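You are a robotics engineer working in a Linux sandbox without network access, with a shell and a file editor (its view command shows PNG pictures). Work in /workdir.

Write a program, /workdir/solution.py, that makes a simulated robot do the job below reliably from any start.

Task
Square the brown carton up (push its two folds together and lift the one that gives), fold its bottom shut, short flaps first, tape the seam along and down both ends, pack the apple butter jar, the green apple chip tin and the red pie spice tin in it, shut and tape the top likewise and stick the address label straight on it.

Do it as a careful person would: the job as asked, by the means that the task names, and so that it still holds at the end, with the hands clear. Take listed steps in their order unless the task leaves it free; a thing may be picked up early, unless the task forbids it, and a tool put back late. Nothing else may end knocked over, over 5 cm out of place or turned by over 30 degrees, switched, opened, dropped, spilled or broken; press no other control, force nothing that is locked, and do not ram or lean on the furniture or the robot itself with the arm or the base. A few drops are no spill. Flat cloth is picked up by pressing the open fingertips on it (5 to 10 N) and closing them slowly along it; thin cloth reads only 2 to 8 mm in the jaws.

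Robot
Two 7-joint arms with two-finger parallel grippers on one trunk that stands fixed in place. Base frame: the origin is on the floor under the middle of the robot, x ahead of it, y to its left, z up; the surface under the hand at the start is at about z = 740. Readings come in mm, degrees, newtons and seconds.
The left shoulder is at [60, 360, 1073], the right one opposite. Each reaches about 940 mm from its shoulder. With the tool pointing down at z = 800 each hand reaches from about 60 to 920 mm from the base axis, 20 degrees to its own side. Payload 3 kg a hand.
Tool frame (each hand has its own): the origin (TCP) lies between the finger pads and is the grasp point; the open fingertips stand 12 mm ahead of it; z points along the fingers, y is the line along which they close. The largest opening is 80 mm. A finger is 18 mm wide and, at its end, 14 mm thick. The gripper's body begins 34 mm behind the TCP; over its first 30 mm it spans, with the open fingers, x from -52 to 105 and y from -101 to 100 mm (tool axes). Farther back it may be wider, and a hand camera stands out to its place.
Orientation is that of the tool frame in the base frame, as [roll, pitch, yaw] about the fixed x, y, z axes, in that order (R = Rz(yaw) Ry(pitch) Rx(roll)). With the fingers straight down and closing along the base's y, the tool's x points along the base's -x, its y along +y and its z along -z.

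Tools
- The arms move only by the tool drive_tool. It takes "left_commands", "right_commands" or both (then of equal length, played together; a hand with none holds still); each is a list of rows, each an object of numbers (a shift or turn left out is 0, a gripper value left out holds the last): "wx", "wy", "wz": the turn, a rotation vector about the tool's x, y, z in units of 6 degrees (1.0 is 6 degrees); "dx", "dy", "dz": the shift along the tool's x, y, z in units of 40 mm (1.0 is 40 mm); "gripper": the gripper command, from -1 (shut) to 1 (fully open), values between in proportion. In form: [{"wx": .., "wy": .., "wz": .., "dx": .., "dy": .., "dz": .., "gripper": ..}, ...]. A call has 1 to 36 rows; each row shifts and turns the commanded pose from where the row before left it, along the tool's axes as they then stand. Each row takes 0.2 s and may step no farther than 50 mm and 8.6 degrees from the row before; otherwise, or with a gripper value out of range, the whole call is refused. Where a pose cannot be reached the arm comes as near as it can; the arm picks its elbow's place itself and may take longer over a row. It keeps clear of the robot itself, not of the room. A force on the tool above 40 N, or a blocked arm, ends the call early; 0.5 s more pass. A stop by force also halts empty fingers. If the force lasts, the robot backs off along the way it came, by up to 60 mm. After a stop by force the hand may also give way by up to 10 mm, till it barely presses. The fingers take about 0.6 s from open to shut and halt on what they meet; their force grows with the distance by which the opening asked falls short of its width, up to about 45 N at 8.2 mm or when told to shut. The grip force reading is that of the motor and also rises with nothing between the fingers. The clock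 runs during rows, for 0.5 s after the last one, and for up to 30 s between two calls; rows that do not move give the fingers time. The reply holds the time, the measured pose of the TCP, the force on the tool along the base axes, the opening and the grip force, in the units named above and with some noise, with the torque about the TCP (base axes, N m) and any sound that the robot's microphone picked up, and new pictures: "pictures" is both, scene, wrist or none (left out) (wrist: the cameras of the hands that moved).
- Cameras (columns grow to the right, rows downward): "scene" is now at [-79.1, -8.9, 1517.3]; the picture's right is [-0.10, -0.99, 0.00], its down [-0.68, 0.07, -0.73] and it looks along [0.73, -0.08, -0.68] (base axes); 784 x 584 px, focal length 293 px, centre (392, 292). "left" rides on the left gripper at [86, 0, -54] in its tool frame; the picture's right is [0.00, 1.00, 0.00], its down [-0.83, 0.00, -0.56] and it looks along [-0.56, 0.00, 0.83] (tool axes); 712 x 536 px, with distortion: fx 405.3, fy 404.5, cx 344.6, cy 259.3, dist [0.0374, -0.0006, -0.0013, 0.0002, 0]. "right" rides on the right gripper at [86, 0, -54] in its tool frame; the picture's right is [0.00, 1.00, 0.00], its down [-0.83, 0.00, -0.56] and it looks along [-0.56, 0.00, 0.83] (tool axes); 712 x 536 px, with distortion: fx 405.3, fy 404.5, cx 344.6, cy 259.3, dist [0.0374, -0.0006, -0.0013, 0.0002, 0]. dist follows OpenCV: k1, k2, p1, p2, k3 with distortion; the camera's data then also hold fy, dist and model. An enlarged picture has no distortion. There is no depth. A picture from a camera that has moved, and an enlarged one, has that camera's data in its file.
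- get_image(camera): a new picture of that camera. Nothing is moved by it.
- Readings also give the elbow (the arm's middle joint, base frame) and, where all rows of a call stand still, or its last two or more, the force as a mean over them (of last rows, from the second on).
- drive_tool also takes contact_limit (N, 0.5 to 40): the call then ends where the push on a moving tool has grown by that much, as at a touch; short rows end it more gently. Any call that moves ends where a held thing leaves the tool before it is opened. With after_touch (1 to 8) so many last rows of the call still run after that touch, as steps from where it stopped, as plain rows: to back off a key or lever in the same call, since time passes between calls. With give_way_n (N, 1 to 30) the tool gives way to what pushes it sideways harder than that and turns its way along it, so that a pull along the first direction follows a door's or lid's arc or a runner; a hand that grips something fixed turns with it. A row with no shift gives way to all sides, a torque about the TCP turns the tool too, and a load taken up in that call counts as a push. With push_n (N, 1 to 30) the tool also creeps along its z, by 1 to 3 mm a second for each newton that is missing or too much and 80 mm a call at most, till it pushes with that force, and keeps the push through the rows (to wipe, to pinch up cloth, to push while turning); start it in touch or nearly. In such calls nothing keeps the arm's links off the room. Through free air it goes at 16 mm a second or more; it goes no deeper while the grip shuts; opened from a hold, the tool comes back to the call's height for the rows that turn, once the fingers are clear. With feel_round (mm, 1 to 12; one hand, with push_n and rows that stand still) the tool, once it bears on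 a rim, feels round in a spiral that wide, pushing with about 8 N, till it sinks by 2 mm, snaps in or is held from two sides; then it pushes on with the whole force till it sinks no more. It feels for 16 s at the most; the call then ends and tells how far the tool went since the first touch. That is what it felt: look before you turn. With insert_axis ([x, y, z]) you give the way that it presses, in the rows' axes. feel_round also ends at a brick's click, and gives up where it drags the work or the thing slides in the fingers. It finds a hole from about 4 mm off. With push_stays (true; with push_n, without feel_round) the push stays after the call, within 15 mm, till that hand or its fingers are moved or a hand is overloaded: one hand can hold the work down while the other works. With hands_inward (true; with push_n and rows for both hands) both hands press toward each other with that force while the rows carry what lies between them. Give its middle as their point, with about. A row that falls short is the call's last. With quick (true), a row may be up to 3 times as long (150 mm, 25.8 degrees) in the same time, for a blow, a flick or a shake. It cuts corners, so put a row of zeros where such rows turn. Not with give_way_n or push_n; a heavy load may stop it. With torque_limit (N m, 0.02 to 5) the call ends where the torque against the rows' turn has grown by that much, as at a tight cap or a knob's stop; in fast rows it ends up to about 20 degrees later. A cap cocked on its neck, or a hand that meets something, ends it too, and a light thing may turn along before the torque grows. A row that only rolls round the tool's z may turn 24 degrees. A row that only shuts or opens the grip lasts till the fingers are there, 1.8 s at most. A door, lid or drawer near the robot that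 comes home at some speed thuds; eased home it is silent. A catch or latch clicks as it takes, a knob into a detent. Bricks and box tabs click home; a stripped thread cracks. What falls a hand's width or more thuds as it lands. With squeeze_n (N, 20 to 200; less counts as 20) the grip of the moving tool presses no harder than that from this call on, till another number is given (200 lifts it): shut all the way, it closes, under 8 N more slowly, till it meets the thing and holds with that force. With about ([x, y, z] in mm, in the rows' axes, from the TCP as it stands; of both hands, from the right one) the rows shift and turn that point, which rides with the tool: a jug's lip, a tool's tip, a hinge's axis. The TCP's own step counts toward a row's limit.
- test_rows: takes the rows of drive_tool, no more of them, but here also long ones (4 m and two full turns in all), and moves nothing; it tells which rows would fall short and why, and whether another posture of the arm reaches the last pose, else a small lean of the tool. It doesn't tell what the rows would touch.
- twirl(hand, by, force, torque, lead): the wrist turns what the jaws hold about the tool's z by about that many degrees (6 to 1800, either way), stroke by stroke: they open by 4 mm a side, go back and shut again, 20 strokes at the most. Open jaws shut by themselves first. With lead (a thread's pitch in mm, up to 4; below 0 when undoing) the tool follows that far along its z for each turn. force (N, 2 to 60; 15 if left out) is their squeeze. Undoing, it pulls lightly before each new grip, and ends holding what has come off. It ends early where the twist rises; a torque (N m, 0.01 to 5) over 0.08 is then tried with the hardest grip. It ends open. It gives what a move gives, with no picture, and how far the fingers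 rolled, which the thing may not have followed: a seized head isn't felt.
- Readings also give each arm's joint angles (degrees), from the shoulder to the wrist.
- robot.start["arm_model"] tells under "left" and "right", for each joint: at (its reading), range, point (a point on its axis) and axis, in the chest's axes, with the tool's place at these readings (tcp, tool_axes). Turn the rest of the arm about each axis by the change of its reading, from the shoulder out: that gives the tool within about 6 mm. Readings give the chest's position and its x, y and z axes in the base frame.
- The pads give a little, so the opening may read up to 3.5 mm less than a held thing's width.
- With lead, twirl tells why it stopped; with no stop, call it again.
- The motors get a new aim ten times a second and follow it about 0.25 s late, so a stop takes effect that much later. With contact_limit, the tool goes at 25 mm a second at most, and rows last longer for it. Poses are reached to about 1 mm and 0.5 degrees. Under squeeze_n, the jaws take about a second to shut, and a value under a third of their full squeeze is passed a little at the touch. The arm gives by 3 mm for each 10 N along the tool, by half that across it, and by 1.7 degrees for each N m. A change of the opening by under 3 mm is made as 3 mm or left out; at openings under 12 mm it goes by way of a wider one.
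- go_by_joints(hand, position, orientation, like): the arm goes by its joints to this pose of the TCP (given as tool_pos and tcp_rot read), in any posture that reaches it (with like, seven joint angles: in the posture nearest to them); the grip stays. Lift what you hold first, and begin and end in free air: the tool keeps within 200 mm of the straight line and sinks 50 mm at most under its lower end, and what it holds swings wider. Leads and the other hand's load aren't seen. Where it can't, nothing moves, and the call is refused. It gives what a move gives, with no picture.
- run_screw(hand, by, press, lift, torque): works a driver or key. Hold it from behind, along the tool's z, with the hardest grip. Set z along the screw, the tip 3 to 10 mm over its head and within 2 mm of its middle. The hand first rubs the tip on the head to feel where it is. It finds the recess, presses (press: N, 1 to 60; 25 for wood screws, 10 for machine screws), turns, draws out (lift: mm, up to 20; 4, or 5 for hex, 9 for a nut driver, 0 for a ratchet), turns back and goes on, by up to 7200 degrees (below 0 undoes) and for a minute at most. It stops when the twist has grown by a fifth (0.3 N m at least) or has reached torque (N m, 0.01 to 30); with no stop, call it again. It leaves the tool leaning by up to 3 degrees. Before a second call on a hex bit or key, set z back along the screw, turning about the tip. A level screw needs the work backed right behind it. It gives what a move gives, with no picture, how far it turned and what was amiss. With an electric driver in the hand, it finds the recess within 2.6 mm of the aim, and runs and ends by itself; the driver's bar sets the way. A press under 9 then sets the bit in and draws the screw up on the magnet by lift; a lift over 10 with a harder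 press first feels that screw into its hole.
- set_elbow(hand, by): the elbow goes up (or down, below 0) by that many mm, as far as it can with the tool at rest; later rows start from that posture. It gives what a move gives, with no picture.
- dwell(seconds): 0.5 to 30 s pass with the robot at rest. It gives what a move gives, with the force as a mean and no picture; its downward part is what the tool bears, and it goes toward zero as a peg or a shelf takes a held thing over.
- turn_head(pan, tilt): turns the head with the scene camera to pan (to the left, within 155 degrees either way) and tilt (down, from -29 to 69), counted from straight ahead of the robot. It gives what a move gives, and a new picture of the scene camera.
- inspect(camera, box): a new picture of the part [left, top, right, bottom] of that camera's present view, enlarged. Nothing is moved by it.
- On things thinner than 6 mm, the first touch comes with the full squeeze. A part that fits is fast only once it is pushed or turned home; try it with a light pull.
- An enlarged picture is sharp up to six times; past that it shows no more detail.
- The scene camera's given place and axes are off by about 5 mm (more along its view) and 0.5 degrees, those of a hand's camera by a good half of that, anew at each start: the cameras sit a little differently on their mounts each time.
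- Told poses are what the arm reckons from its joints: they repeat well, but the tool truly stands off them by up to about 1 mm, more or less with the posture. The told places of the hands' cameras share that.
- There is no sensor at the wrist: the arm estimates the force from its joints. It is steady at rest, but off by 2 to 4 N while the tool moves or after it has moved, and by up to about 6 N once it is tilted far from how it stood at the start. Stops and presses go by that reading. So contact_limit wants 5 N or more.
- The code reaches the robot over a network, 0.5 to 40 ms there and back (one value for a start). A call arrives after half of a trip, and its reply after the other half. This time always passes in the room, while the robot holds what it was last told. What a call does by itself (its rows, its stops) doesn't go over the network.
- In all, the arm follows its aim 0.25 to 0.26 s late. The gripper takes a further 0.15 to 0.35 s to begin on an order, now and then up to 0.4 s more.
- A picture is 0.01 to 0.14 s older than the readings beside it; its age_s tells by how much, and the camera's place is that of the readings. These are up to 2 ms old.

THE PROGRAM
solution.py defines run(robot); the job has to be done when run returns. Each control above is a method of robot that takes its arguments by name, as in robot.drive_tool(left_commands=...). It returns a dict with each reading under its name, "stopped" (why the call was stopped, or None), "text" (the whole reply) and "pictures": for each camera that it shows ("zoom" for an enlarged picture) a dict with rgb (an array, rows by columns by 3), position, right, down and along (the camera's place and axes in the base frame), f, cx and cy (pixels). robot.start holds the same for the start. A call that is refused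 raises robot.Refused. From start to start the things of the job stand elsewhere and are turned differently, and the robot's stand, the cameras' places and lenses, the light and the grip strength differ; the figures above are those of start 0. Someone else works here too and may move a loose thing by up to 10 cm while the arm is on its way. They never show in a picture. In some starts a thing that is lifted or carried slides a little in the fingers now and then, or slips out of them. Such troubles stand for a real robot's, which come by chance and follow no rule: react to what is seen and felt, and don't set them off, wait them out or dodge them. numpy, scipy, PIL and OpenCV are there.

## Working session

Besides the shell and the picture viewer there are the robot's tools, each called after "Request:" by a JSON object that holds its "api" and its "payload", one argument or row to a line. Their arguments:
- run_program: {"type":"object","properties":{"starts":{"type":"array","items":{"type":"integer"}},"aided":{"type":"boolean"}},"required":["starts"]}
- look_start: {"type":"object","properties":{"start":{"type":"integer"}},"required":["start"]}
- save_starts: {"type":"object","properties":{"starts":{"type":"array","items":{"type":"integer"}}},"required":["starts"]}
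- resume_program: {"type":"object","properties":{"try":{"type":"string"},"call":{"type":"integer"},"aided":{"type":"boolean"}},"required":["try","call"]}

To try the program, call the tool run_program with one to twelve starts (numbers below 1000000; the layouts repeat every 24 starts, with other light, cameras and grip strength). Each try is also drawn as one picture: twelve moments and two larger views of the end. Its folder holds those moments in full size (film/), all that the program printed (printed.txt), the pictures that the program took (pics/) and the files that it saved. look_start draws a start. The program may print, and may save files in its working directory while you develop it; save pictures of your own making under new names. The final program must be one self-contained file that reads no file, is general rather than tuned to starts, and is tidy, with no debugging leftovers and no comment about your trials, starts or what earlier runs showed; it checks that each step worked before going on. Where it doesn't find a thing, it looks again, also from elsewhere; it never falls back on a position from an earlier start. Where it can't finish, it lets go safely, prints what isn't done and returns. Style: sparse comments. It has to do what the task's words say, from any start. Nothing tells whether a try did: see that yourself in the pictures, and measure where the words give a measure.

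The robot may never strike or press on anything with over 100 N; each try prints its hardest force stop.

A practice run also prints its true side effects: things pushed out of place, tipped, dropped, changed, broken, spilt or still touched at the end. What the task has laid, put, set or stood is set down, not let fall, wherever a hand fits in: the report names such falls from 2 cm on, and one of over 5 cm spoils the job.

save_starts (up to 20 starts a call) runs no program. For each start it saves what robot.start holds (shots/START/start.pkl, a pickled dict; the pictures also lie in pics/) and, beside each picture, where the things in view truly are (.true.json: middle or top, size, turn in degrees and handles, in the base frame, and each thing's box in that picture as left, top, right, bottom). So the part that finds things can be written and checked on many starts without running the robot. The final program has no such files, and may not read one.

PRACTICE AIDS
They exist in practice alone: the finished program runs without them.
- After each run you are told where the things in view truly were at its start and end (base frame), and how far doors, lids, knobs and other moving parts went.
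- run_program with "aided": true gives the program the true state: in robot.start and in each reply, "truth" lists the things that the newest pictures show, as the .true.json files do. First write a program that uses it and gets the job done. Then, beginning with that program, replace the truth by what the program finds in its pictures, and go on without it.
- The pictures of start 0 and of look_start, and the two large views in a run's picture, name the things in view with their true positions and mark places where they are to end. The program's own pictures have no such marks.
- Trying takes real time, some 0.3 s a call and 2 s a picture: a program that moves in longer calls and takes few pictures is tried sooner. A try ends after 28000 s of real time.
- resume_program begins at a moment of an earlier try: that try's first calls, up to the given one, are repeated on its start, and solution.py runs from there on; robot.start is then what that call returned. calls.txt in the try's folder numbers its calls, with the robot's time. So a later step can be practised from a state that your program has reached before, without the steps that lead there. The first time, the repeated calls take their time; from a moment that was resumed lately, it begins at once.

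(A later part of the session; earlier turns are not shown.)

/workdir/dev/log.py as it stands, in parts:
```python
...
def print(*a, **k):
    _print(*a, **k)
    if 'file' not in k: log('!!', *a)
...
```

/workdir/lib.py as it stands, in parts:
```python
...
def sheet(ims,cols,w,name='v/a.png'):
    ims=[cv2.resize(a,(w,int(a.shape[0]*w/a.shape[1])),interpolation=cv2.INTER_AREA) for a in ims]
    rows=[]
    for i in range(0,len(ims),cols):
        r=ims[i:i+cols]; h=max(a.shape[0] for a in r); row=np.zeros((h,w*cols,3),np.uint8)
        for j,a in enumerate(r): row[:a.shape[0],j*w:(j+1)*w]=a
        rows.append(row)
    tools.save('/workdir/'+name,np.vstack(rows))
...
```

Request:
{"api": "run_program", "payload": {
  "starts": [120,122,123,124,125,127,128,129,130,131,133,135],
  "aided": true
}}

```text
start 120: the program ran to its end; ended at 395 s after 193 calls; force stops 0; side effects: none; picture: runs/106_start120/film.png
truly, at the start (base frame, mm): brown carton middle [646.0, -33.0, 742.0], turned -85.0 degrees; apple butter jar middle [726.0, 272.0, 773.0], turned 1.0 degrees; brown carton inside top [601.0, -38.0, 813.0], turned -85.0 degrees; green apple chip tin middle [732.0, 158.0, 775.0], turned -71.0 degrees; red pie spice tin middle [810.0, 46.0, 767.0], turned 113.0 degrees; address label middle [626.0, -371.0, 815.0], turned -71.0 degrees; label feeder middle [650.0, -362.0, 777.0], turned -71.0 degrees; brown carton back bottom flap middle [573.0, -181.0, 751.0], turned to 0.0 degrees (shut 90.0, open 0.0); brown carton back wall middle [659.0, -173.0, 751.0], turned to 178.0 degrees (shut 90.0, open 0.0); brown carton back top flap middle [745.0, -164.0, 751.0], turned to 0.0 degrees (shut 90.0, open 0.0); brown carton front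 bottom flap middle [560.0, -42.0, 742.0], turned to 0.0 degrees (shut 90.0, open 0.0); brown carton left bottom flap middle [561.0, -11.0, 748.0], turned to 0.0 degrees (shut 90.0, open 0.0); brown carton left wall middle [643.0, -3.0, 748.0], turned to 2.0 degrees (shut 90.0, open 0.0); brown carton front top flap middle [731.0, -25.0, 742.0], turned to 0.0 degrees (shut 90.0, open 0.0); brown carton left top flap middle [725.0, 5.0, 748.0], turned to 0.0 degrees (shut 90.0, open 0.0); red tape gun middle [732.0, -526.0, 769.0], turned -7.0 degrees
truly, at the end (base frame, mm): brown carton middle [608.0, -59.0, 861.0], turned 1.0 degrees; apple butter jar middle [759.0, 376.0, 773.0], turned 1.0 degrees; brown carton inside top [607.0, 12.0, 906.0], turned 1.0 degrees; green apple chip tin middle [559.0, 374.0, 775.0], turned -101.0 degrees; red pie spice tin middle [661.0, 373.0, 767.0], turned 83.0 degrees; address label middle [626.0, -370.0, 815.0], turned -71.0 degrees; red tape gun middle [667.0, -403.0, 844.0], turned -9.0 degrees; label feeder middle [650.0, -362.0, 777.0], turned -71.0 degrees; brown carton back bottom flap middle [607.0, 60.0, 938.0], turned to 43.3 degrees (shut 90.0, open 0.0); brown carton back wall middle [606.0, 84.0, 861.0], turned to 90.1 degrees (shut 90.0, open 0.0)
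truly, parts that move: brown carton back bottom flap turns from 90 (shut) to 0 (open) degrees: 0 at the start, -10.8 to 90 on the way, 43.3 at the end; brown carton back wall turns from 90 (shut) to 0 (open) degrees: 178 at the start, 45 to 178 on the way, 90.1 at the end; brown carton back top flap turns from 90 (shut) to 0 (open) degrees: 0 at the start, -0.2 to 3.3 on the way, 1 at the end; brown carton front bottom flap turns from 90 (shut) to 0 (open) degrees: 0 at the start, 0 to 89.1 on the way, 36.7 at the end; brown carton left bottom flap turns from 90 (shut) to 0 (open) degrees: 0 at the start, 0 to 111.3 on the way, 86 at the end; brown carton left wall turns from 90 (shut) to 0 (open) degrees: 2 at the start, 2 to 135 on the way, 89.9 at the end; brown carton front top flap turns from 90 (shut) to 0 (open) degrees: 0 at the start, -0.1 to 1.6 on the way, 0.5 at the end; brown carton left top flap turns from 90 (shut) to 0 (open) degrees: 0 at the start, 0 to 0 on the way, 0 at the end
done to fold1, call 146
Trying again: it is not clear how the tape gun lies
drop 0.9 LOST it is not clear how the tape gun lies

start 122: the program ran to its end; ended at 392 s after 183 calls; force stops 0; side effects: none; picture: runs/106_start122/film.png
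truly, at the start (base frame, mm): brown carton middle [658.0, 50.0, 742.0], turned -65.0 degrees; apple butter jar middle [588.0, 221.0, 773.0], turned -140.0 degrees; brown carton inside top [618.0, 32.0, 813.0], turned -65.0 degrees; green apple chip tin middle [638.0, 328.0, 775.0], turned 119.0 degrees; red pie spice tin middle [732.0, 236.0, 767.0], turned 157.0 degrees; address label middle [673.0, -275.0, 815.0], turned -77.0 degrees; brown carton back bottom flap middle [638.0, -113.0, 751.0], turned to 0.0 degrees (shut 90.0, open 0.0); label feeder middle [698.0, -269.0, 777.0], turned -77.0 degrees; brown carton back wall middle [716.0, -77.0, 751.0], turned to 178.0 degrees (shut 90.0, open 0.0); brown carton front bottom flap middle [580.0, 15.0, 742.0], turned to 0.0 degrees (shut 90.0, open 0.0); brown carton left bottom flap middle [571.0, 44.0, 748.0], turned to 0.0 degrees (shut 90.0, open 0.0); brown carton left wall middle [646.0, 78.0, 748.0], turned to 2.0 degrees (shut 90.0, open 0.0); brown carton back top flap middle [795.0, -41.0, 751.0], turned to 0.0 degrees (shut 90.0, open 0.0); brown carton left top flap middle [721.0, 112.0, 748.0], turned to 0.0 degrees (shut 90.0, open 0.0); red tape gun middle [783.0, -416.0, 769.0], turned -2.0 degrees; brown carton front top flap middle [737.0, 86.0, 742.0], turned to 0.0 degrees (shut 90.0, open 0.0)
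truly, at the end (base frame, mm): brown carton middle [654.0, 29.0, 861.0], turned 32.0 degrees; apple butter jar middle [659.0, 443.0, 773.0], turned -140.0 degrees; brown carton inside top [616.0, 90.0, 906.0], turned 32.0 degrees; green apple chip tin middle [559.0, 443.0, 775.0], turned 120.0 degrees; red pie spice tin middle [558.0, 543.0, 767.0], turned 97.0 degrees; address label middle [673.0, -275.0, 815.0], turned -77.0 degrees; brown carton left bottom flap middle [560.0, 55.0, 911.0], turned to 85.7 degrees (shut 90.0, open 0.0); brown carton back bottom flap middle [591.0, 131.0, 938.0], turned to 42.9 degrees (shut 90.0, open 0.0); brown carton front bottom flap middle [643.0, 46.0, 941.0], turned to 35.3 degrees (shut 90.0, open 0.0); brown carton left wall middle [529.0, 36.0, 861.0], turned to 89.6 degrees (shut 90.0, open 0.0); brown carton right bottom flap middle [672.0, 125.0, 911.0], turned to 86.3 degrees (shut 90.0, open 0.0); brown carton back wall middle [578.0, 151.0, 861.0], turned to 90.4 degrees (shut 90.0, open 0.0); brown carton left top flap middle [529.0, 36.0, 779.0], turned to 0.0 degrees (shut 90.0, open 0.0); brown carton right wall middle [702.0, 144.0, 861.0], turned to 89.6 degrees (shut 90.0, open 0.0); label feeder middle [698.0, -269.0, 777.0], turned -77.0 degrees; brown carton back top flap middle [579.0, 151.0, 775.0], turned to 1.4 degrees (shut 90.0, open 0.0)
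truly, parts that move: brown carton back bottom flap turns from 90 (shut) to 0 (open) degrees: 0 at the start, -14 to 90.1 on the way, 42.9 at the end; brown carton back wall turns from 90 (shut) to 0 (open) degrees: 178 at the start, 45 to 178 on the way, 90.4 at the end; brown carton front bottom flap turns from 90 (shut) to 0 (open) degrees: 0 at the start, -0.2 to 88.1 on the way, 35.3 at the end; brown carton left bottom flap turns from 90 (shut) to 0 (open) degrees: 0 at the start, 0 to 112.3 on the way, 85.7 at the end; brown carton left wall turns from 90 (shut) to 0 (open) degrees: 2 at the start, 2 to 135 on the way, 89.6 at the end; brown carton back top flap turns from 90 (shut) to 0 (open) degrees: 0 at the start, 0 to 9.6 on the way, 1.4 at the end; brown carton left top flap turns from 90 (shut) to 0 (open) degrees: 0 at the start, 0 to 0 on the way, 0 at the end; brown carton front top flap turns from 90 (shut) to 0 (open) degrees: 0 at the start, 0 to 2.6 on the way, 0.5 at the end
done to fold1, call 147
Trying again: the carton is not seen standing
drop 2.1 LOST the carton is not seen standing

start 123: the program ran to its end; ended at 454 s after 232 calls; force stops 0; side effects: none; picture: runs/106_start123/film.png
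truly, at the start (base frame, mm): brown carton middle [680.0, 110.0, 742.0], turned -90.0 degrees; apple butter jar middle [656.0, 328.0, 773.0], turned -22.0 degrees; brown carton inside top [635.0, 110.0, 813.0], turned -90.0 degrees; green apple chip tin middle [789.0, 412.0, 775.0], turned -95.0 degrees; red pie spice tin middle [800.0, 318.0, 767.0], turned -48.0 degrees; address label middle [600.0, -240.0, 815.0], turned -90.0 degrees; label feeder middle [626.0, -240.0, 777.0], turned -90.0 degrees; brown carton back wall middle [680.0, -30.0, 751.0], turned to 178.0 degrees (shut 90.0, open 0.0); brown carton back top flap middle [766.0, -30.0, 751.0], turned to 0.0 degrees (shut 90.0, open 0.0); brown carton right bottom flap middle [598.0, -60.0, 744.0], turned to -0.0 degrees (shut 90.0, open 0.0); brown carton back bottom flap middle [594.0, -30.0, 751.0], turned to 0.0 degrees (shut 90.0, open 0.0); red tape gun middle [729.0, -376.0, 769.0], turned 10.0 degrees; brown carton left bottom flap middle [598.0, 140.0, 748.0], turned to 0.0 degrees (shut 90.0, open 0.0); brown carton front top flap middle [766.0, 110.0, 742.0], turned to 0.0 degrees (shut 90.0, open 0.0); brown carton front bottom flap middle [594.0, 110.0, 742.0], turned to 0.0 degrees (shut 90.0, open 0.0); brown carton left wall middle [680.0, 140.0, 748.0], turned to 2.0 degrees (shut 90.0, open 0.0)
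truly, at the end (base frame, mm): brown carton middle [606.0, -63.0, 861.0], turned -1.0 degrees; apple butter jar middle [658.0, 459.0, 773.0], turned -22.0 degrees; brown carton inside top [607.0, 9.0, 906.0], turned -1.0 degrees; green apple chip tin middle [557.0, 460.0, 775.0], turned -65.0 degrees; red pie spice tin middle [558.0, 560.0, 767.0], turned -109.0 degrees; address label middle [600.0, -240.0, 815.0], turned -90.0 degrees; label feeder middle [626.0, -240.0, 777.0], turned -90.0 degrees; brown carton back bottom flap middle [608.0, 57.0, 938.0], turned to 42.7 degrees (shut 90.0, open 0.0); brown carton back wall middle [608.0, 81.0, 861.0], turned to 90.1 degrees (shut 90.0, open 0.0)
truly, parts that move: brown carton back wall turns from 90 (shut) to 0 (open) degrees: 178 at the start, 45 to 178 on the way, 90.1 at the end; brown carton back top flap turns from 90 (shut) to 0 (open) degrees: 0 at the start, 0 to 3.4 on the way, 1.4 at the end; brown carton right bottom flap turns from 90 (shut) to 0 (open) degrees: -0 at the start, -0 to 110.7 on the way, 85.9 at the end; brown carton back bottom flap turns from 90 (shut) to 0 (open) degrees: 0 at the start, -12.7 to 89.3 on the way, 42.7 at the end; brown carton left bottom flap turns from 90 (shut) to 0 (open) degrees: 0 at the start, 0 to 111.9 on the way, 86 at the end; brown carton front top flap turns from 90 (shut) to 0 (open) degrees: 0 at the start, 0 to 1.8 on the way, 0.9 at the end; brown carton front bottom flap turns from 90 (shut) to 0 (open) degrees: 0 at the start, -0.3 to 88.2 on the way, 35.1 at the end; brown carton left wall turns from 90 (shut) to 0 (open) degrees: 2 at the start, 2 to 135 on the way, 89.9 at the end
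done to fold1, call 146
drop 0.9 recovered [-52.5 -42.7   0.1]
  sighted [ 937.6 -156.1  277.1    2.6  -92.1] box [606.9   9.   -1. ]
Trying again: the tape gun has fallen where the hand cannot get at it
  sighted [ 942.  -152.2  274.4    2.7  -92.7] box [606.9   8.9  -0.9]
drop 1.75 LOST the tape gun has fallen where the hand cannot get at it

start 124: the program ran to its end; ended at 433 s after 207 calls; force stops 0; side effects: none; picture: runs/106_start124/film.png
truly, at the start (base frame, mm): brown carton middle [699.0, -10.0, 742.0], turned -98.0 degrees; apple butter jar middle [664.0, 163.0, 773.0], turned 157.0 degrees; brown carton inside top [655.0, -3.0, 813.0], turned -98.0 degrees; green apple chip tin middle [726.0, 317.0, 775.0], turned 114.0 degrees; red pie spice tin middle [747.0, 179.0, 767.0], turned -142.0 degrees; address label middle [646.0, -312.0, 815.0], turned -94.0 degrees; label feeder middle [672.0, -314.0, 777.0], turned -94.0 degrees; brown carton right bottom flap middle [594.0, -167.0, 744.0], turned to -0.0 degrees (shut 90.0, open 0.0); brown carton back bottom flap middle [594.0, -136.0, 751.0], turned to 0.0 degrees (shut 90.0, open 0.0); brown carton back wall middle [680.0, -148.0, 751.0], turned to 178.0 degrees (shut 90.0, open 0.0); brown carton left bottom flap middle [622.0, 32.0, 748.0], turned to 0.0 degrees (shut 90.0, open 0.0); brown carton back top flap middle [765.0, -160.0, 751.0], turned to 0.0 degrees (shut 90.0, open 0.0); brown carton left wall middle [703.0, 20.0, 748.0], turned to 2.0 degrees (shut 90.0, open 0.0); brown carton front bottom flap middle [614.0, 2.0, 742.0], turned to 0.0 degrees (shut 90.0, open 0.0); brown carton left top flap middle [785.0, 9.0, 748.0], turned to 0.0 degrees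 (shut 90.0, open 0.0)
truly, at the end (base frame, mm): brown carton middle [644.0, -79.0, 861.0], turned -4.0 degrees; apple butter jar middle [707.0, 390.0, 773.0], turned 158.0 degrees; brown carton inside top [648.0, -7.0, 906.0], turned -4.0 degrees; green apple chip tin middle [606.0, 392.0, 775.0], turned 114.0 degrees; red pie spice tin middle [606.0, 490.0, 767.0], turned 158.0 degrees; address label middle [646.0, -312.0, 815.0], turned -94.0 degrees; label feeder middle [672.0, -314.0, 777.0], turned -94.0 degrees
truly, parts that move: brown carton right bottom flap turns from 90 (shut) to 0 (open) degrees: -0 at the start, -0 to 112.5 on the way, 86 at the end; brown carton back bottom flap turns from 90 (shut) to 0 (open) degrees: 0 at the start, -14.9 to 89.3 on the way, 42.9 at the end; brown carton back wall turns from 90 (shut) to 0 (open) degrees: 178 at the start, 45 to 178 on the way, 90.1 at the end; brown carton left bottom flap turns from 90 (shut) to 0 (open) degrees: 0 at the start, 0 to 112.3 on the way, 86 at the end; brown carton back top flap turns from 90 (shut) to 0 (open) degrees: 0 at the start, -0.3 to 8.3 on the way, 1.4 at the end; brown carton left wall turns from 90 (shut) to 0 (open) degrees: 2 at the start, 2 to 135 on the way, 89.9 at the end; brown carton front bottom flap turns from 90 (shut) to 0 (open) degrees: 0 at the start, -0.1 to 89.9 on the way, 37.7 at the end; brown carton left top flap turns from 90 (shut) to 0 (open) degrees: 0 at the start, 0 to 0 on the way, -0 at the end
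done to fold1, call 152
  sighted [ 810.9 -120.1  188.6   20.4   -1.4] box [647.6  -8.4  -3.7]
Trying again: the tape gun has fallen where the hand cannot get at it
  sighted [ 811.  -120.   188.6   20.3   -1.4] box [647.7  -8.3  -3.7]
drop 2.45 LOST the tape gun has fallen where the hand cannot get at it

start 125: the program ran to its end; ended at 462 s after 230 calls; force stops 0; side effects: none; picture: runs/106_start125/film.png
truly, at the start (base frame, mm): apple butter jar middle [683.0, 303.0, 773.0], turned 45.0 degrees; brown carton inside top [772.0, 41.0, 813.0], turned 172.0 degrees; green apple chip tin middle [787.0, 392.0, 775.0], turned -169.0 degrees; red pie spice tin middle [829.0, 176.0, 767.0], turned 45.0 degrees; address label middle [600.0, -240.0, 815.0], turned -90.0 degrees; label feeder middle [626.0, -240.0, 777.0], turned -90.0 degrees; brown carton back top flap middle [616.0, -70.0, 751.0], turned to 0.0 degrees (shut 90.0, open 0.0); brown carton right top flap middle [586.0, -62.0, 744.0], turned to -0.0 degrees (shut 90.0, open 0.0); brown carton back wall middle [627.0, 16.0, 751.0], turned to 178.0 degrees (shut 90.0, open 0.0); brown carton right wall middle [597.0, 20.0, 744.0], turned to 2.0 degrees (shut 90.0, open 0.0); brown carton front top flap middle [754.0, -89.0, 742.0], turned to 0.0 degrees (shut 90.0, open 0.0); brown carton back bottom flap middle [639.0, 101.0, 751.0], turned to 0.0 degrees (shut 90.0, open 0.0); brown carton right bottom flap middle [608.0, 101.0, 744.0], turned to -0.0 degrees (shut 90.0, open 0.0); brown carton left top flap middle [785.0, -89.0, 748.0], turned to 0.0 degrees (shut 90.0, open 0.0); brown carton left wall middle [796.0, -7.0, 748.0], turned to 2.0 degrees (shut 90.0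, open 0.0); red tape gun middle [729.0, -376.0, 769.0], turned 10.0 degrees
truly, at the end (base frame, mm): brown carton middle [612.0, -62.0, 861.0], turned -1.0 degrees; apple butter jar middle [558.0, 560.0, 773.0], turned 90.0 degrees; brown carton inside top [613.0, 10.0, 906.0], turned -1.0 degrees; green apple chip tin middle [556.0, 460.0, 775.0], turned -168.0 degrees; red pie spice tin middle [696.0, 536.0, 767.0], turned 48.0 degrees; address label middle [600.0, -240.0, 815.0], turned -90.0 degrees; label feeder middle [626.0, -240.0, 777.0], turned -90.0 degrees; brown carton back bottom flap middle [614.0, 58.0, 938.0], turned to 43.2 degrees (shut 90.0, open 0.0); brown carton back wall middle [614.0, 82.0, 861.0], turned to 90.2 degrees (shut 90.0, open 0.0)
truly, parts that move: brown carton back top flap turns from 90 (shut) to 0 (open) degrees: 0 at the start, -0.3 to 3.4 on the way, 1.3 at the end; brown carton right top flap turns from 90 (shut) to 0 (open) degrees: -0 at the start, -0 to -0 on the way, -0 at the end; brown carton back wall turns from 90 (shut) to 0 (open) degrees: 178 at the start, 45 to 178 on the way, 90.2 at the end; brown carton right wall turns from 90 (shut) to 0 (open) degrees: 2 at the start, 2 to 90.4 on the way, 89.8 at the end; brown carton front top flap turns from 90 (shut) to 0 (open) degrees: 0 at the start, -0.2 to 1.7 on the way, 0.6 at the end; brown carton back bottom flap turns from 90 (shut) to 0 (open) degrees: 0 at the start, -12 to 90 on the way, 43.2 at the end; brown carton right bottom flap turns from 90 (shut) to 0 (open) degrees: -0 at the start, -0 to 111.7 on the way, 86.1 at the end; brown carton left top flap turns from 90 (shut) to 0 (open) degrees: 0 at the start, 0 to 0 on the way, 0 at the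 end
Trying again: stopped in row 32 (left hand): the held thing left the tool; the commanded pose is now the measured one
done to fold1, call 173
  sighted [ 961.8 -290.   261.     3.2  -93.1] box [613.6  10.9  -0.6]
Trying again: the tape gun has fallen where the hand cannot get at it
  sighted [ 968.4 -289.1  261.6    3.2  -94.4] box [613.6  10.8  -0.6]
drop 1.6 LOST the tape gun has fallen where the hand cannot get at it

start 127: the program ran to its end; ended at 371 s after 178 calls; force stops 0; side effects: none; picture: runs/106_start127/film.png
truly, at the start (base frame, mm): brown carton middle [697.0, 163.0, 742.0], turned -79.0 degrees; apple butter jar middle [721.0, 322.0, 773.0], turned -121.0 degrees; brown carton inside top [653.0, 155.0, 813.0], turned -79.0 degrees; green apple chip tin middle [851.0, 395.0, 775.0], turned -155.0 degrees; red pie spice tin middle [554.0, 312.0, 767.0], turned -173.0 degrees; address label middle [579.0, -167.0, 815.0], turned -86.0 degrees; label feeder middle [605.0, -166.0, 777.0], turned -86.0 degrees; brown carton right bottom flap middle [647.0, -19.0, 744.0], turned to -0.0 degrees (shut 90.0, open 0.0); brown carton right wall middle [729.0, -4.0, 744.0], turned to 2.0 degrees (shut 90.0, open 0.0); brown carton back bottom flap middle [638.0, 10.0, 751.0], turned to 0.0 degrees (shut 90.0, open 0.0); brown carton left bottom flap middle [611.0, 178.0, 748.0], turned to 0.0 degrees (shut 90.0, open 0.0); brown carton back wall middle [723.0, 26.0, 751.0], turned to 178.0 degrees (shut 90.0, open 0.0); red tape gun middle [786.0, -341.0, 769.0], turned -1.0 degrees; brown carton front bottom flap middle [612.0, 148.0, 742.0], turned to 0.0 degrees (shut 90.0, open 0.0); brown carton right top flap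 middle [810.0, 11.0, 744.0], turned to -0.0 degrees (shut 90.0, open 0.0); brown carton left wall middle [692.0, 193.0, 748.0], turned to 2.0 degrees (shut 90.0, open 0.0)
truly, at the end (base frame, mm): brown carton middle [615.0, -33.0, 861.0], turned 5.0 degrees; apple butter jar middle [655.0, 539.0, 773.0], turned -121.0 degrees; brown carton inside top [609.0, 39.0, 906.0], turned 5.0 degrees; green apple chip tin middle [554.0, 539.0, 775.0], turned -155.0 degrees; red pie spice tin middle [554.0, 638.0, 767.0], turned 128.0 degrees; address label middle [579.0, -167.0, 815.0], turned -86.0 degrees; brown carton back bottom flap middle [605.0, 86.0, 938.0], turned to 42.6 degrees (shut 90.0, open 0.0); brown carton back wall middle [603.0, 110.0, 861.0], turned to 90.1 degrees (shut 90.0, open 0.0); label feeder middle [605.0, -166.0, 777.0], turned -86.0 degrees; brown carton left bottom flap middle [543.0, 33.0, 911.0], turned to 85.9 degrees (shut 90.0, open 0.0)
truly, parts that move: brown carton right bottom flap turns from 90 (shut) to 0 (open) degrees: -0 at the start, -0 to 110.9 on the way, 86 at the end; brown carton right wall turns from 90 (shut) to 0 (open) degrees: 2 at the start, 2 to 91.9 on the way, 89.9 at the end; brown carton back bottom flap turns from 90 (shut) to 0 (open) degrees: 0 at the start, -13.3 to 89.1 on the way, 42.6 at the end; brown carton left bottom flap turns from 90 (shut) to 0 (open) degrees: 0 at the start, 0 to 111.8 on the way, 85.9 at the end; brown carton back wall turns from 90 (shut) to 0 (open) degrees: 178 at the start, 45 to 178 on the way, 90.1 at the end; brown carton front bottom flap turns from 90 (shut) to 0 (open) degrees: 0 at the start, -0.4 to 89.5 on the way, 39.5 at the end; brown carton right top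 flap turns from 90 (shut) to 0 (open) degrees: -0 at the start, -0 to -0 on the way, -0 at the end; brown carton left wall turns from 90 (shut) to 0 (open) degrees: 2 at the start, 2 to 135 on the way, 89.9 at the end
done to fold1, call 146
  sighted [889.4  66.8 105.6  -0.5  92. ] box [609.7  39.9   5.2]
Trying again: the tape gun has fallen where the hand cannot get at it
  sighted [889.4  66.5 105.6  -0.5  91.9] box [609.8  39.8   5.2]
drop 2.3 LOST the tape gun has fallen where the hand cannot get at it

start 128: the program ran to its end; ended at 398 s after 189 calls; force stops 0; side effects: none; picture: runs/106_start128/film.png
truly, at the start (base frame, mm): brown carton middle [676.0, 35.0, 742.0], turned -95.0 degrees; apple butter jar middle [713.0, 202.0, 773.0], turned -156.0 degrees; brown carton inside top [631.0, 38.0, 813.0], turned -95.0 degrees; green apple chip tin middle [920.0, 117.0, 775.0], turned 140.0 degrees; red pie spice tin middle [721.0, 314.0, 767.0], turned 102.0 degrees; address label middle [704.0, -290.0, 815.0], turned -91.0 degrees; brown carton back bottom flap middle [578.0, -97.0, 751.0], turned to 0.0 degrees (shut 90.0, open 0.0); brown carton back wall middle [664.0, -105.0, 751.0], turned to 178.0 degrees (shut 90.0, open 0.0); brown carton front bottom flap middle [590.0, 42.0, 742.0], turned to 0.0 degrees (shut 90.0, open 0.0); brown carton left bottom flap middle [596.0, 72.0, 748.0], turned to 0.0 degrees (shut 90.0, open 0.0); brown carton back top flap middle [750.0, -112.0, 751.0], turned to 0.0 degrees (shut 90.0, open 0.0); label feeder middle [730.0, -290.0, 777.0], turned -91.0 degrees; brown carton left wall middle [678.0, 65.0, 748.0], turned to 2.0 degrees (shut 90.0, open 0.0); brown carton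 front top flap middle [762.0, 27.0, 742.0], turned to 0.0 degrees (shut 90.0, open 0.0); brown carton left top flap middle [760.0, 57.0, 748.0], turned to 0.0 degrees (shut 90.0, open 0.0)
truly, at the end (base frame, mm): brown carton middle [644.0, 22.0, 861.0], turned 6.0 degrees; apple butter jar middle [805.0, 412.0, 773.0], turned -156.0 degrees; brown carton inside top [636.0, 93.0, 906.0], turned 6.0 degrees; green apple chip tin middle [603.0, 411.0, 775.0], turned 110.0 degrees; red pie spice tin middle [705.0, 409.0, 767.0], turned 177.0 degrees; address label middle [704.0, -290.0, 815.0], turned -91.0 degrees; brown carton front bottom flap middle [641.0, 46.0, 938.0], turned to 42.7 degrees (shut 90.0, open 0.0); brown carton left bottom flap middle [570.0, 86.0, 911.0], turned to 86.0 degrees (shut 90.0, open 0.0); brown carton back bottom flap middle [631.0, 140.0, 938.0], turned to 43.2 degrees (shut 90.0, open 0.0); brown carton left wall middle [535.0, 83.0, 861.0], turned to 89.9 degrees (shut 90.0, open 0.0); brown carton right bottom flap middle [702.0, 100.0, 911.0], turned to 86.1 degrees (shut 90.0, open 0.0); brown carton back wall middle [629.0, 165.0, 861.0], turned to 90.1 degrees (shut 90.0, open 0.0); brown carton right wall middle [738.0, 104.0, 861.0], turned to 89.9 degrees (shut 90.0, open 0.0); brown carton left top flap middle [535.0, 83.0, 779.0], turned to 0.1 degrees (shut 90.0, open 0.0); brown carton front top flap middle [644.0, 22.0, 775.0], turned to 0.0 degrees (shut 90.0, open 0.0); label feeder middle [730.0, -290.0, 777.0], turned -91.0 degrees
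truly, parts that move: brown carton back bottom flap turns from 90 (shut) to 0 (open) degrees: 0 at the start, -14.2 to 90 on the way, 43.2 at the end; brown carton back wall turns from 90 (shut) to 0 (open) degrees: 178 at the start, 45 to 178 on the way, 90.1 at the end; brown carton front bottom flap turns from 90 (shut) to 0 (open) degrees: 0 at the start, 0 to 87.9 on the way, 42.7 at the end; brown carton left bottom flap turns from 90 (shut) to 0 (open) degrees: 0 at the start, 0 to 110.8 on the way, 86 at the end; brown carton back top flap turns from 90 (shut) to 0 (open) degrees: 0 at the start, -0.1 to 3.1 on the way, 1.8 at the end; brown carton left wall turns from 90 (shut) to 0 (open) degrees: 2 at the start, 2 to 135 on the way, 89.9 at the end; brown carton front top flap turns from 90 (shut) to 0 (open) degrees: 0 at the start, 0 to 1.6 on the way, 0 at the end; brown carton left top flap turns from 90 (shut) to 0 (open) degrees: 0 at the start, 0 to 0.1 on the way, 0.1 at the end
done to fold1, call 146
Trying again: the carton is not seen standing
drop 1.6 LOST the carton is not seen standing

start 129: the program ran to its end; ended at 367 s after 174 calls; force stops 0; side effects: none; picture: runs/106_start129/film.png
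truly, at the start (base frame, mm): brown carton middle [608.0, 5.0, 742.0], turned -96.0 degrees; apple butter jar middle [306.0, -37.0, 773.0], turned 36.0 degrees; brown carton inside top [564.0, 9.0, 813.0], turned -96.0 degrees; green apple chip tin middle [480.0, 324.0, 775.0], turned -75.0 degrees; red pie spice tin middle [359.0, 152.0, 767.0], turned -9.0 degrees; address label middle [331.0, -328.0, 815.0], turned -113.0 degrees; brown carton back wall middle [594.0, -134.0, 751.0], turned to 178.0 degrees (shut 90.0, open 0.0); brown carton back bottom flap middle [508.0, -126.0, 751.0], turned to 0.0 degrees (shut 90.0, open 0.0); brown carton back top flap middle [680.0, -143.0, 751.0], turned to 0.0 degrees (shut 90.0, open 0.0); brown carton left bottom flap middle [529.0, 43.0, 748.0], turned to 0.0 degrees (shut 90.0, open 0.0); brown carton left wall middle [611.0, 35.0, 748.0], turned to 2.0 degrees (shut 90.0, open 0.0); brown carton front bottom flap middle [522.0, 14.0, 742.0], turned to 0.0 degrees (shut 90.0, open 0.0); label feeder middle [355.0, -338.0, 777.0], turned -113.0 degrees; brown carton left top flap middle [693.0, 26.0, 748.0], turned to 0.0 degrees (shut 90.0, open 0.0); brown carton front top flap middle [694.0, -4.0, 742.0], turned to 0.0 degrees (shut 90.0, open 0.0); leaflet middle [837.0, -36.0, 873.0], turned -95.0 degrees
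truly, at the end (base frame, mm): brown carton middle [506.0, 100.0, 861.0], turned 9.0 degrees; apple butter jar middle [738.0, 382.0, 773.0], turned 35.0 degrees; brown carton inside top [494.0, 171.0, 906.0], turned 9.0 degrees; green apple chip tin middle [533.0, 397.0, 775.0], turned -74.0 degrees; red pie spice tin middle [639.0, 379.0, 767.0], turned 21.0 degrees; address label middle [331.0, -328.0, 815.0], turned -113.0 degrees; brown carton back bottom flap middle [487.0, 218.0, 938.0], turned to 43.1 degrees (shut 90.0, open 0.0); brown carton back wall middle [483.0, 242.0, 861.0], turned to 90.4 degrees (shut 90.0, open 0.0); label feeder middle [355.0, -338.0, 777.0], turned -113.0 degrees; brown carton right bottom flap middle [560.0, 182.0, 911.0], turned to 86.3 degrees (shut 90.0, open 0.0); brown carton left bottom flap middle [429.0, 160.0, 911.0], turned to 85.7 degrees (shut 90.0, open 0.0); brown carton back top flap middle [484.0, 241.0, 775.0], turned to 1.2 degrees (shut 90.0, open 0.0); brown carton front bottom flap middle [502.0, 122.0, 940.0], turned to 37.9 degrees (shut 90.0, open 0.0); brown carton right wall middle [595.0, 188.0, 861.0], turned to 89.6 degrees (shut 90.0, open 0.0); brown carton left wall middle [394.0, 155.0, 861.0], turned to 89.6 degrees (shut 90.0, open 0.0); brown carton right top flap middle [595.0, 187.0, 779.0], turned to 0.0 degrees (shut 90.0, open 0.0)
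truly, parts that move: brown carton back wall turns from 90 (shut) to 0 (open) degrees: 178 at the start, 45 to 178 on the way, 90.4 at the end; brown carton back bottom flap turns from 90 (shut) to 0 (open) degrees: 0 at the start, -14.2 to 90 on the way, 43.1 at the end; brown carton back top flap turns from 90 (shut) to 0 (open) degrees: 0 at the start, -0.2 to 3.9 on the way, 1.2 at the end; brown carton left bottom flap turns from 90 (shut) to 0 (open) degrees: 0 at the start, 0 to 111.4 on the way, 85.7 at the end; brown carton left wall turns from 90 (shut) to 0 (open) degrees: 2 at the start, 2 to 135 on the way, 89.6 at the end; brown carton front bottom flap turns from 90 (shut) to 0 (open) degrees: 0 at the start, -0.1 to 90 on the way, 37.9 at the end; brown carton left top flap turns from 90 (shut) to 0 (open) degrees: 0 at the start, 0 to 0 on the way, -0 at the end; brown carton front top flap turns from 90 (shut) to 0 (open) degrees: 0 at the start, -0.2 to 1.8 on the way, 0.5 at the end
Trying again: the green apple chip tin is not where it was
done to fold1, call 141
  sighted [595.2  42.5 190.5  -2.   93.2] box [494.1 169.2   9.6]
Trying again: the tape gun has fallen where the hand cannot get at it
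  sighted [595.   42.6 190.5  -2.   92.9] box [493.7 169.    9.6]
drop 2.3 LOST the tape gun has fallen where the hand cannot get at it

start 130: the program ran to its end; ended at 398 s after 191 calls; force stops 0; side effects: none; picture: runs/106_start130/film.png
truly, at the start (base frame, mm): brown carton middle [628.0, 76.0, 742.0], turned -72.0 degrees; apple butter jar middle [694.0, 417.0, 773.0], turned -8.0 degrees; brown carton inside top [586.0, 63.0, 813.0], turned -72.0 degrees; green apple chip tin middle [684.0, 279.0, 775.0], turned 80.0 degrees; red pie spice tin middle [550.0, 255.0, 767.0], turned -96.0 degrees; address label middle [689.0, -266.0, 815.0], turned -108.0 degrees; label feeder middle [713.0, -274.0, 777.0], turned -108.0 degrees; brown carton back bottom flap middle [589.0, -83.0, 751.0], turned to 0.0 degrees (shut 90.0, open 0.0); brown carton back wall middle [671.0, -57.0, 751.0], turned to 178.0 degrees (shut 90.0, open 0.0); brown carton back top flap middle [753.0, -30.0, 751.0], turned to 0.0 degrees (shut 90.0, open 0.0); brown carton left wall middle [619.0, 105.0, 748.0], turned to 2.0 degrees (shut 90.0, open 0.0); brown carton left top flap middle [697.0, 130.0, 748.0], turned to 0.0 degrees (shut 90.0, open 0.0); brown carton left bottom flap middle [540.0, 80.0, 748.0], turned to 0.0 degrees (shut 90.0, open 0.0); brown carton front bottom flap middle [546.0, 50.0, 742.0], turned to 0.0 degrees (shut 90.0, open 0.0); brown carton front top flap middle [710.0, 103.0, 742.0], turned to 0.0 degrees (shut 90.0, open 0.0); red tape gun middle [719.0, -474.0, 769.0], turned 21.0 degrees
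truly, at the end (base frame, mm): brown carton middle [609.0, -62.0, 861.0], turned 0.0 degrees; apple butter jar middle [658.0, 442.0, 773.0], turned -8.0 degrees; brown carton inside top [609.0, 9.0, 906.0], turned 0.0 degrees; green apple chip tin middle [558.0, 441.0, 775.0], turned 80.0 degrees; red pie spice tin middle [559.0, 540.0, 767.0], turned -157.0 degrees; address label middle [689.0, -266.0, 815.0], turned -108.0 degrees; label feeder middle [713.0, -274.0, 777.0], turned -108.0 degrees; brown carton back bottom flap middle [609.0, 57.0, 938.0], turned to 42.9 degrees (shut 90.0, open 0.0); brown carton back wall middle [609.0, 81.0, 861.0], turned to 90.1 degrees (shut 90.0, open 0.0)
truly, parts that move: brown carton back bottom flap turns from 90 (shut) to 0 (open) degrees: 0 at the start, -14.7 to 89.3 on the way, 42.9 at the end; brown carton back wall turns from 90 (shut) to 0 (open) degrees: 178 at the start, 45 to 178 on the way, 90.1 at the end; brown carton back top flap turns from 90 (shut) to 0 (open) degrees: 0 at the start, -0.3 to 3.1 on the way, 1.4 at the end; brown carton left wall turns from 90 (shut) to 0 (open) degrees: 2 at the start, 2 to 135 on the way, 89.9 at the end; brown carton left top flap turns from 90 (shut) to 0 (open) degrees: 0 at the start, 0 to 0 on the way, 0 at the end; brown carton left bottom flap turns from 90 (shut) to 0 (open) degrees: 0 at the start, 0 to 111.7 on the way, 85.9 at the end; brown carton front bottom flap turns from 90 (shut) to 0 (open) degrees: 0 at the start, -0.2 to 87.3 on the way, 34.7 at the end; brown carton front top flap turns from 90 (shut) to 0 (open) degrees: 0 at the start, 0 to 1.7 on the way, 0.4 at the end
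done to fold1, call 145
  sighted [ 886.1 -192.6  250.9    2.6  -91.6] box [609.1   9.5   0.1]
Trying again: the tape gun has fallen where the hand cannot get at it
  sighted [ 886.1 -192.4  250.9    2.5  -91.4] box [609.6   9.5   0.1]
drop 1.75 LOST the tape gun has fallen where the hand cannot get at it

start 131: the program ran to its end; ended at 395 s after 196 calls; force stops 0; side effects: none; picture: runs/106_start131/film.png
truly, at the start (base frame, mm): brown carton middle [587.0, 50.0, 742.0], turned -84.0 degrees; apple butter jar middle [793.0, 208.0, 773.0], turned 122.0 degrees; brown carton inside top [543.0, 45.0, 813.0], turned -84.0 degrees; green apple chip tin middle [754.0, 305.0, 775.0], turned 105.0 degrees; red pie spice tin middle [669.0, 246.0, 767.0], turned -88.0 degrees; address label middle [593.0, -269.0, 815.0], turned -93.0 degrees; label feeder middle [619.0, -271.0, 777.0], turned -93.0 degrees; brown carton back wall middle [602.0, -89.0, 751.0], turned to 178.0 degrees (shut 90.0, open 0.0); brown carton right bottom flap middle [523.0, -128.0, 744.0], turned to -0.0 degrees (shut 90.0, open 0.0); brown carton back bottom flap middle [516.0, -98.0, 751.0], turned to 0.0 degrees (shut 90.0, open 0.0); brown carton back top flap middle [687.0, -80.0, 751.0], turned to 0.0 degrees (shut 90.0, open 0.0); brown carton left bottom flap middle [502.0, 71.0, 748.0], turned to 0.0 degrees (shut 90.0, open 0.0); brown carton left wall middle [584.0, 80.0, 748.0], turned to 2.0 degrees (shut 90.0, open 0.0); brown carton front bottom flap middle [501.0, 41.0, 742.0], turned to 0.0 degrees (shut 90.0, open 0.0); red tape gun middle [724.0, -464.0, 769.0], turned 13.0 degrees; brown carton front top flap middle [673.0, 59.0, 742.0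], turned to 0.0 degrees (shut 90.0, open 0.0)
truly, at the end (base frame, mm): brown carton middle [581.0, 44.0, 861.0], turned -2.0 degrees; apple butter jar middle [567.0, 534.0, 773.0], turned 124.0 degrees; brown carton inside top [583.0, 116.0, 906.0], turned -2.0 degrees; green apple chip tin middle [505.0, 454.0, 775.0], turned 121.0 degrees; red pie spice tin middle [607.0, 433.0, 767.0], turned -58.0 degrees; address label middle [593.0, -269.0, 815.0], turned -93.0 degrees; brown carton back bottom flap middle [585.0, 164.0, 939.0], turned to 42.2 degrees (shut 90.0, open 0.0); brown carton back wall middle [586.0, 188.0, 861.0], turned to 90.2 degrees (shut 90.0, open 0.0); brown carton left bottom flap middle [517.0, 118.0, 911.0], turned to 85.8 degrees (shut 90.0, open 0.0); label feeder middle [619.0, -271.0, 777.0], turned -93.0 degrees; brown carton left wall middle [482.0, 120.0, 861.0], turned to 89.8 degrees (shut 90.0, open 0.0); brown carton right bottom flap middle [650.0, 113.0, 911.0], turned to 86.0 degrees (shut 90.0, open 0.0); brown carton front bottom flap middle [581.0, 67.0, 940.0], turned to 39.8 degrees (shut 90.0, open 0.0); brown carton left top flap middle [482.0, 120.0, 779.0], turned to 0.0 degrees (shut 90.0, open 0.0)
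truly, parts that move: brown carton back wall turns from 90 (shut) to 0 (open) degrees: 178 at the start, 45 to 178 on the way, 90.2 at the end; brown carton right bottom flap turns from 90 (shut) to 0 (open) degrees: -0 at the start, -0 to 113.4 on the way, 86 at the end; brown carton back bottom flap turns from 90 (shut) to 0 (open) degrees: 0 at the start, -10.7 to 88.8 on the way, 42.2 at the end; brown carton back top flap turns from 90 (shut) to 0 (open) degrees: 0 at the start, 0 to 6.5 on the way, 1.5 at the end; brown carton left bottom flap turns from 90 (shut) to 0 (open) degrees: 0 at the start, 0 to 110 on the way, 85.8 at the end; brown carton left wall turns from 90 (shut) to 0 (open) degrees: 2 at the start, 2 to 135 on the way, 89.8 at the end; brown carton front bottom flap turns from 90 (shut) to 0 (open) degrees: 0 at the start, -0.4 to 90 on the way, 39.8 at the end; brown carton front top flap turns from 90 (shut) to 0 (open) degrees: 0 at the start, 0 to 1.5 on the way, 0.2 at the end
Trying again: the apple butter jar is not where it was
done to fold1, call 153
  sighted [608.8 -53.3 211.6  -1.6  88.4] box [583.6 114.8  -1.9]
Trying again: the tape gun has fallen where the hand cannot get at it
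  sighted [608.4 -53.2 211.6  -1.5  88.2] box [583.4 115.   -1.9]
drop 2.1 LOST the tape gun has fallen where the hand cannot get at it

start 133: the program ran to its end; ended at 381 s after 193 calls; force stops 0; side effects: none; picture: runs/106_start133/film.png
truly, at the start (base frame, mm): brown carton middle [658.0, 21.0, 742.0], turned -103.0 degrees; apple butter jar middle [680.0, 214.0, 773.0], turned -89.0 degrees; brown carton inside top [615.0, 31.0, 813.0], turned -103.0 degrees; green apple chip tin middle [592.0, 303.0, 775.0], turned -70.0 degrees; red pie spice tin middle [771.0, 303.0, 767.0], turned -12.0 degrees; address label middle [627.0, -298.0, 815.0], turned -109.0 degrees; brown carton back bottom flap middle [543.0, -97.0, 751.0], turned to 0.0 degrees (shut 90.0, open 0.0); brown carton back wall middle [627.0, -116.0, 751.0], turned to 178.0 degrees (shut 90.0, open 0.0); label feeder middle [652.0, -307.0, 777.0], turned -109.0 degrees; brown carton back top flap middle [711.0, -135.0, 751.0], turned to 0.0 degrees (shut 90.0, open 0.0); brown carton front bottom flap middle [574.0, 40.0, 742.0], turned to 0.0 degrees (shut 90.0, open 0.0); brown carton left bottom flap middle [584.0, 68.0, 748.0], turned to 0.0 degrees (shut 90.0, open 0.0); brown carton left wall middle [665.0, 50.0, 748.0], turned to 2.0 degrees (shut 90.0, open 0.0); brown carton front top flap middle [742.0, 1.0, 742.0], turned to 0.0 degrees (shut 90.0, open 0.0); brown carton left top flap middle [745.0, 31.0, 748.0], turned to 0.0 degrees (shut 90.0, open 0.0)
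truly, at the end (base frame, mm): brown carton middle [609.0, -58.0, 861.0], turned 1.0 degrees; apple butter jar middle [758.0, 410.0, 773.0], turned -88.0 degrees; brown carton inside top [608.0, 14.0, 906.0], turned 1.0 degrees; green apple chip tin middle [560.0, 410.0, 775.0], turned -70.0 degrees; red pie spice tin middle [659.0, 409.0, 767.0], turned -56.0 degrees; address label middle [627.0, -298.0, 815.0], turned -109.0 degrees; red tape gun middle [655.0, -518.0, 786.0], turned 6.0 degrees; label feeder middle [652.0, -307.0, 777.0], turned -109.0 degrees; brown carton back bottom flap middle [607.0, 61.0, 938.0], turned to 43.8 degrees (shut 90.0, open 0.0); brown carton back wall middle [607.0, 86.0, 861.0], turned to 90.2 degrees (shut 90.0, open 0.0)
truly, parts that move: brown carton back bottom flap turns from 90 (shut) to 0 (open) degrees: 0 at the start, -12.3 to 90 on the way, 43.8 at the end; brown carton back wall turns from 90 (shut) to 0 (open) degrees: 178 at the start, 45 to 178 on the way, 90.2 at the end; brown carton back top flap turns from 90 (shut) to 0 (open) degrees: 0 at the start, -0.1 to 8.5 on the way, 1 at the end; brown carton front bottom flap turns from 90 (shut) to 0 (open) degrees: 0 at the start, 0 to 90 on the way, 41 at the end; brown carton left bottom flap turns from 90 (shut) to 0 (open) degrees: 0 at the start, 0 to 111.7 on the way, 85.9 at the end; brown carton left wall turns from 90 (shut) to 0 (open) degrees: 2 at the start, 2 to 135 on the way, 89.8 at the end; brown carton front top flap turns from 90 (shut) to 0 (open) degrees: 0 at the start, 0 to 1.8 on the way, 1.2 at the end; brown carton left top flap turns from 90 (shut) to 0 (open) degrees: 0 at the start, 0 to 0 on the way, 0 at the end
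done to fold1, call 146
Trying again: it is not clear how the tape gun lies
drop 0.9 LOST it is not clear how the tape gun lies

start 135: the program ran to its end; ended at 424 s after 200 calls; force stops 1, the hardest at 40 N; side effects: none; picture: runs/106_start135/film.png
truly, at the start (base frame, mm): brown carton middle [666.0, -47.0, 742.0], turned -100.0 degrees; apple butter jar middle [575.0, 115.0, 773.0], turned 104.0 degrees; brown carton inside top [622.0, -39.0, 813.0], turned -100.0 degrees; green apple chip tin middle [836.0, 120.0, 775.0], turned -22.0 degrees; red pie spice tin middle [704.0, 114.0, 767.0], turned -105.0 degrees; address label middle [592.0, -377.0, 815.0], turned -98.0 degrees; brown carton back bottom flap middle [556.0, -169.0, 751.0], turned to 0.0 degrees (shut 90.0, open 0.0); brown carton back wall middle [641.0, -185.0, 751.0], turned to 178.0 degrees (shut 90.0, open 0.0); label feeder middle [618.0, -381.0, 777.0], turned -98.0 degrees; brown carton back top flap middle [726.0, -200.0, 751.0], turned to 0.0 degrees (shut 90.0, open 0.0); brown carton front bottom flap middle [581.0, -32.0, 742.0], turned to 0.0 degrees (shut 90.0, open 0.0); brown carton left bottom flap middle [591.0, -3.0, 748.0], turned to 0.0 degrees (shut 90.0, open 0.0); brown carton left wall middle [672.0, -18.0, 748.0], turned to 2.0 degrees (shut 90.0, open 0.0); brown carton front top flap middle [751.0, -63.0, 742.0], turned to 0.0 degrees (shut 90.0, open 0.0); brown carton left top flap middle [753.0, -32.0, 748.0], turned to 0.0 degrees (shut 90.0, open 0.0)
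truly, at the end (base frame, mm): brown carton middle [616.0, -60.0, 861.0], turned -1.0 degrees; apple butter jar middle [758.0, 376.0, 773.0], turned 104.0 degrees; brown carton inside top [617.0, 12.0, 906.0], turned -1.0 degrees; green apple chip tin middle [558.0, 375.0, 775.0], turned -22.0 degrees; red pie spice tin middle [658.0, 377.0, 767.0], turned -60.0 degrees; address label middle [592.0, -377.0, 815.0], turned -98.0 degrees; label feeder middle [618.0, -381.0, 777.0], turned -98.0 degrees; brown carton back bottom flap middle [618.0, 59.0, 938.0], turned to 43.2 degrees (shut 90.0, open 0.0); brown carton back wall middle [619.0, 84.0, 861.0], turned to 90.2 degrees (shut 90.0, open 0.0)
truly, parts that move: brown carton back bottom flap turns from 90 (shut) to 0 (open) degrees: 0 at the start, -15.1 to 89.9 on the way, 43.2 at the end; brown carton back wall turns from 90 (shut) to 0 (open) degrees: 178 at the start, 45 to 178 on the way, 90.2 at the end; brown carton back top flap turns from 90 (shut) to 0 (open) degrees: 0 at the start, 0 to 6 on the way, 1.3 at the end; brown carton front bottom flap turns from 90 (shut) to 0 (open) degrees: 0 at the start, -1.2 to 89.7 on the way, 37.2 at the end; brown carton left bottom flap turns from 90 (shut) to 0 (open) degrees: 0 at the start, 0 to 112 on the way, 85.9 at the end; brown carton left wall turns from 90 (shut) to 0 (open) degrees: 2 at the start, 2 to 135 on the way, 89.8 at the end; brown carton front top flap turns from 90 (shut) to 0 (open) degrees: 0 at the start, 0 to 1.6 on the way, 0.4 at the end; brown carton left top flap turns from 90 (shut) to 0 (open) degrees: 0 at the start, 0 to 0 on the way, 0 at the end
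Trying again: stopped in row 5 (left hand): the force on the tool passed its limit at 40 N (the readings are from after the stop); the commanded pose is now the measured one
done to fold1, call 154
  sighted [ 773.6 -206.9  160.7   19.9    2.2] box [617.1  12.3  -1.3]
Trying again: the tape gun has fallen where the hand cannot get at it
  sighted [ 773.6 -207.   160.7   19.9    2.3] box [617.   12.4  -1.3]
drop 1.9 LOST the tape gun has fallen where the hand cannot get at it
```

```bash
cd /workdir && cat > t35.py <<'E'
import sys
from lib import *
ims=[]
for d in sorted(glob.glob(f'runs/{sys.argv[1]}_start*')):
    fs=sorted(glob.glob(d+'/film/*.png'))
    im=cv2.imread(fs[int(sys.argv[2]) if len(sys.argv)>2 else -1])[...,::-1].copy(); cv2.putText(im,d[-3:],(5,30),0,1,(255,255,0),2); ims.append(im)
print(fs); sheet(ims,4,480)
E
python3 t35.py 106; grep -h "left the tool" runs/*/printed.txt | grep right | cut -c1-60 | sort | uniq -c; grep "STOP" runs/106_start135/log.txt | cut -c1-400
```

```text
['runs/106_start135/film/00_0s.png', 'runs/106_start135/film/01_17s.png', 'runs/106_start135/film/02_42s.png', 'runs/106_start135/film/03_60s.png', 'runs/106_start135/film/04_77s.png', 'runs/106_start135/film/05_107s.png', 'runs/106_start135/film/06_135s.png', 'runs/106_start135/film/07_208s.png', 'runs/106_start135/film/08_246s.png', 'runs/106_start135/film/09_293s.png', 'runs/106_start135/film/10_365s.png', 'runs/106_start135/film/11_424s.png']
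      1 FAILED Trouble('stopped in row 12 (right hand): the held thi
      1 FAILED Trouble('stopped in row 24 (right hand): the held thi
      1 FAILED tape1 at call 230: Trouble('stopped in row 12 (right 
      1 FAILED tape1 at call 255: Trouble('stopped in row 3 (right h
      1 Trying again: stopped in row 1 (right hand): the held thing 
      1 Trying again: stopped in row 10 (right hand): the held thing
      3 Trying again: stopped in row 12 (right hand): the held thing
      1 Trying again: stopped in row 14 (right hand): the held thing
      1 Trying again: stopped in row 33 (right hand): the held thing
      1 Trying again: stopped in row 36 (right hand): the held thing
      1 Trying again: stopped in row 4 (right hand): the held thing 
      5 Trying again: stopped in row 5 (right hand): the held thing 
      4 Trying again: stopped in row 6 (right hand): the held thing 
      5 Trying again: stopped in row 7 (right hand): the held thing 
      1 Trying again: stopped in row 8 (right hand): the held thing 
29 [45.3] drive put_aside:1056>move_good:1020 |l p556.8,375.3,793.8 F1.9,0.8,-0.1 o54.0 g39 q-11,24,3,144,-30,-2,22 STOP stopped in row 6 (left hand): the force on the tool changed by as much as was asked; the commanded pose now lies on the row's line, as far along as the tool got 
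107 [230.0] drive fold_flaps:1418>fold_short:1358 |l p508.1,37.6,991.1 F-0.7,-0.4,0.8 o9.9 g0 q46,6,-10,124,1,50,-55 STOP stopped in row 5 (left hand): the force on the tool passed its limit at 40 N (the readings are from after the stop); the commanded pose is now the measured one 
```

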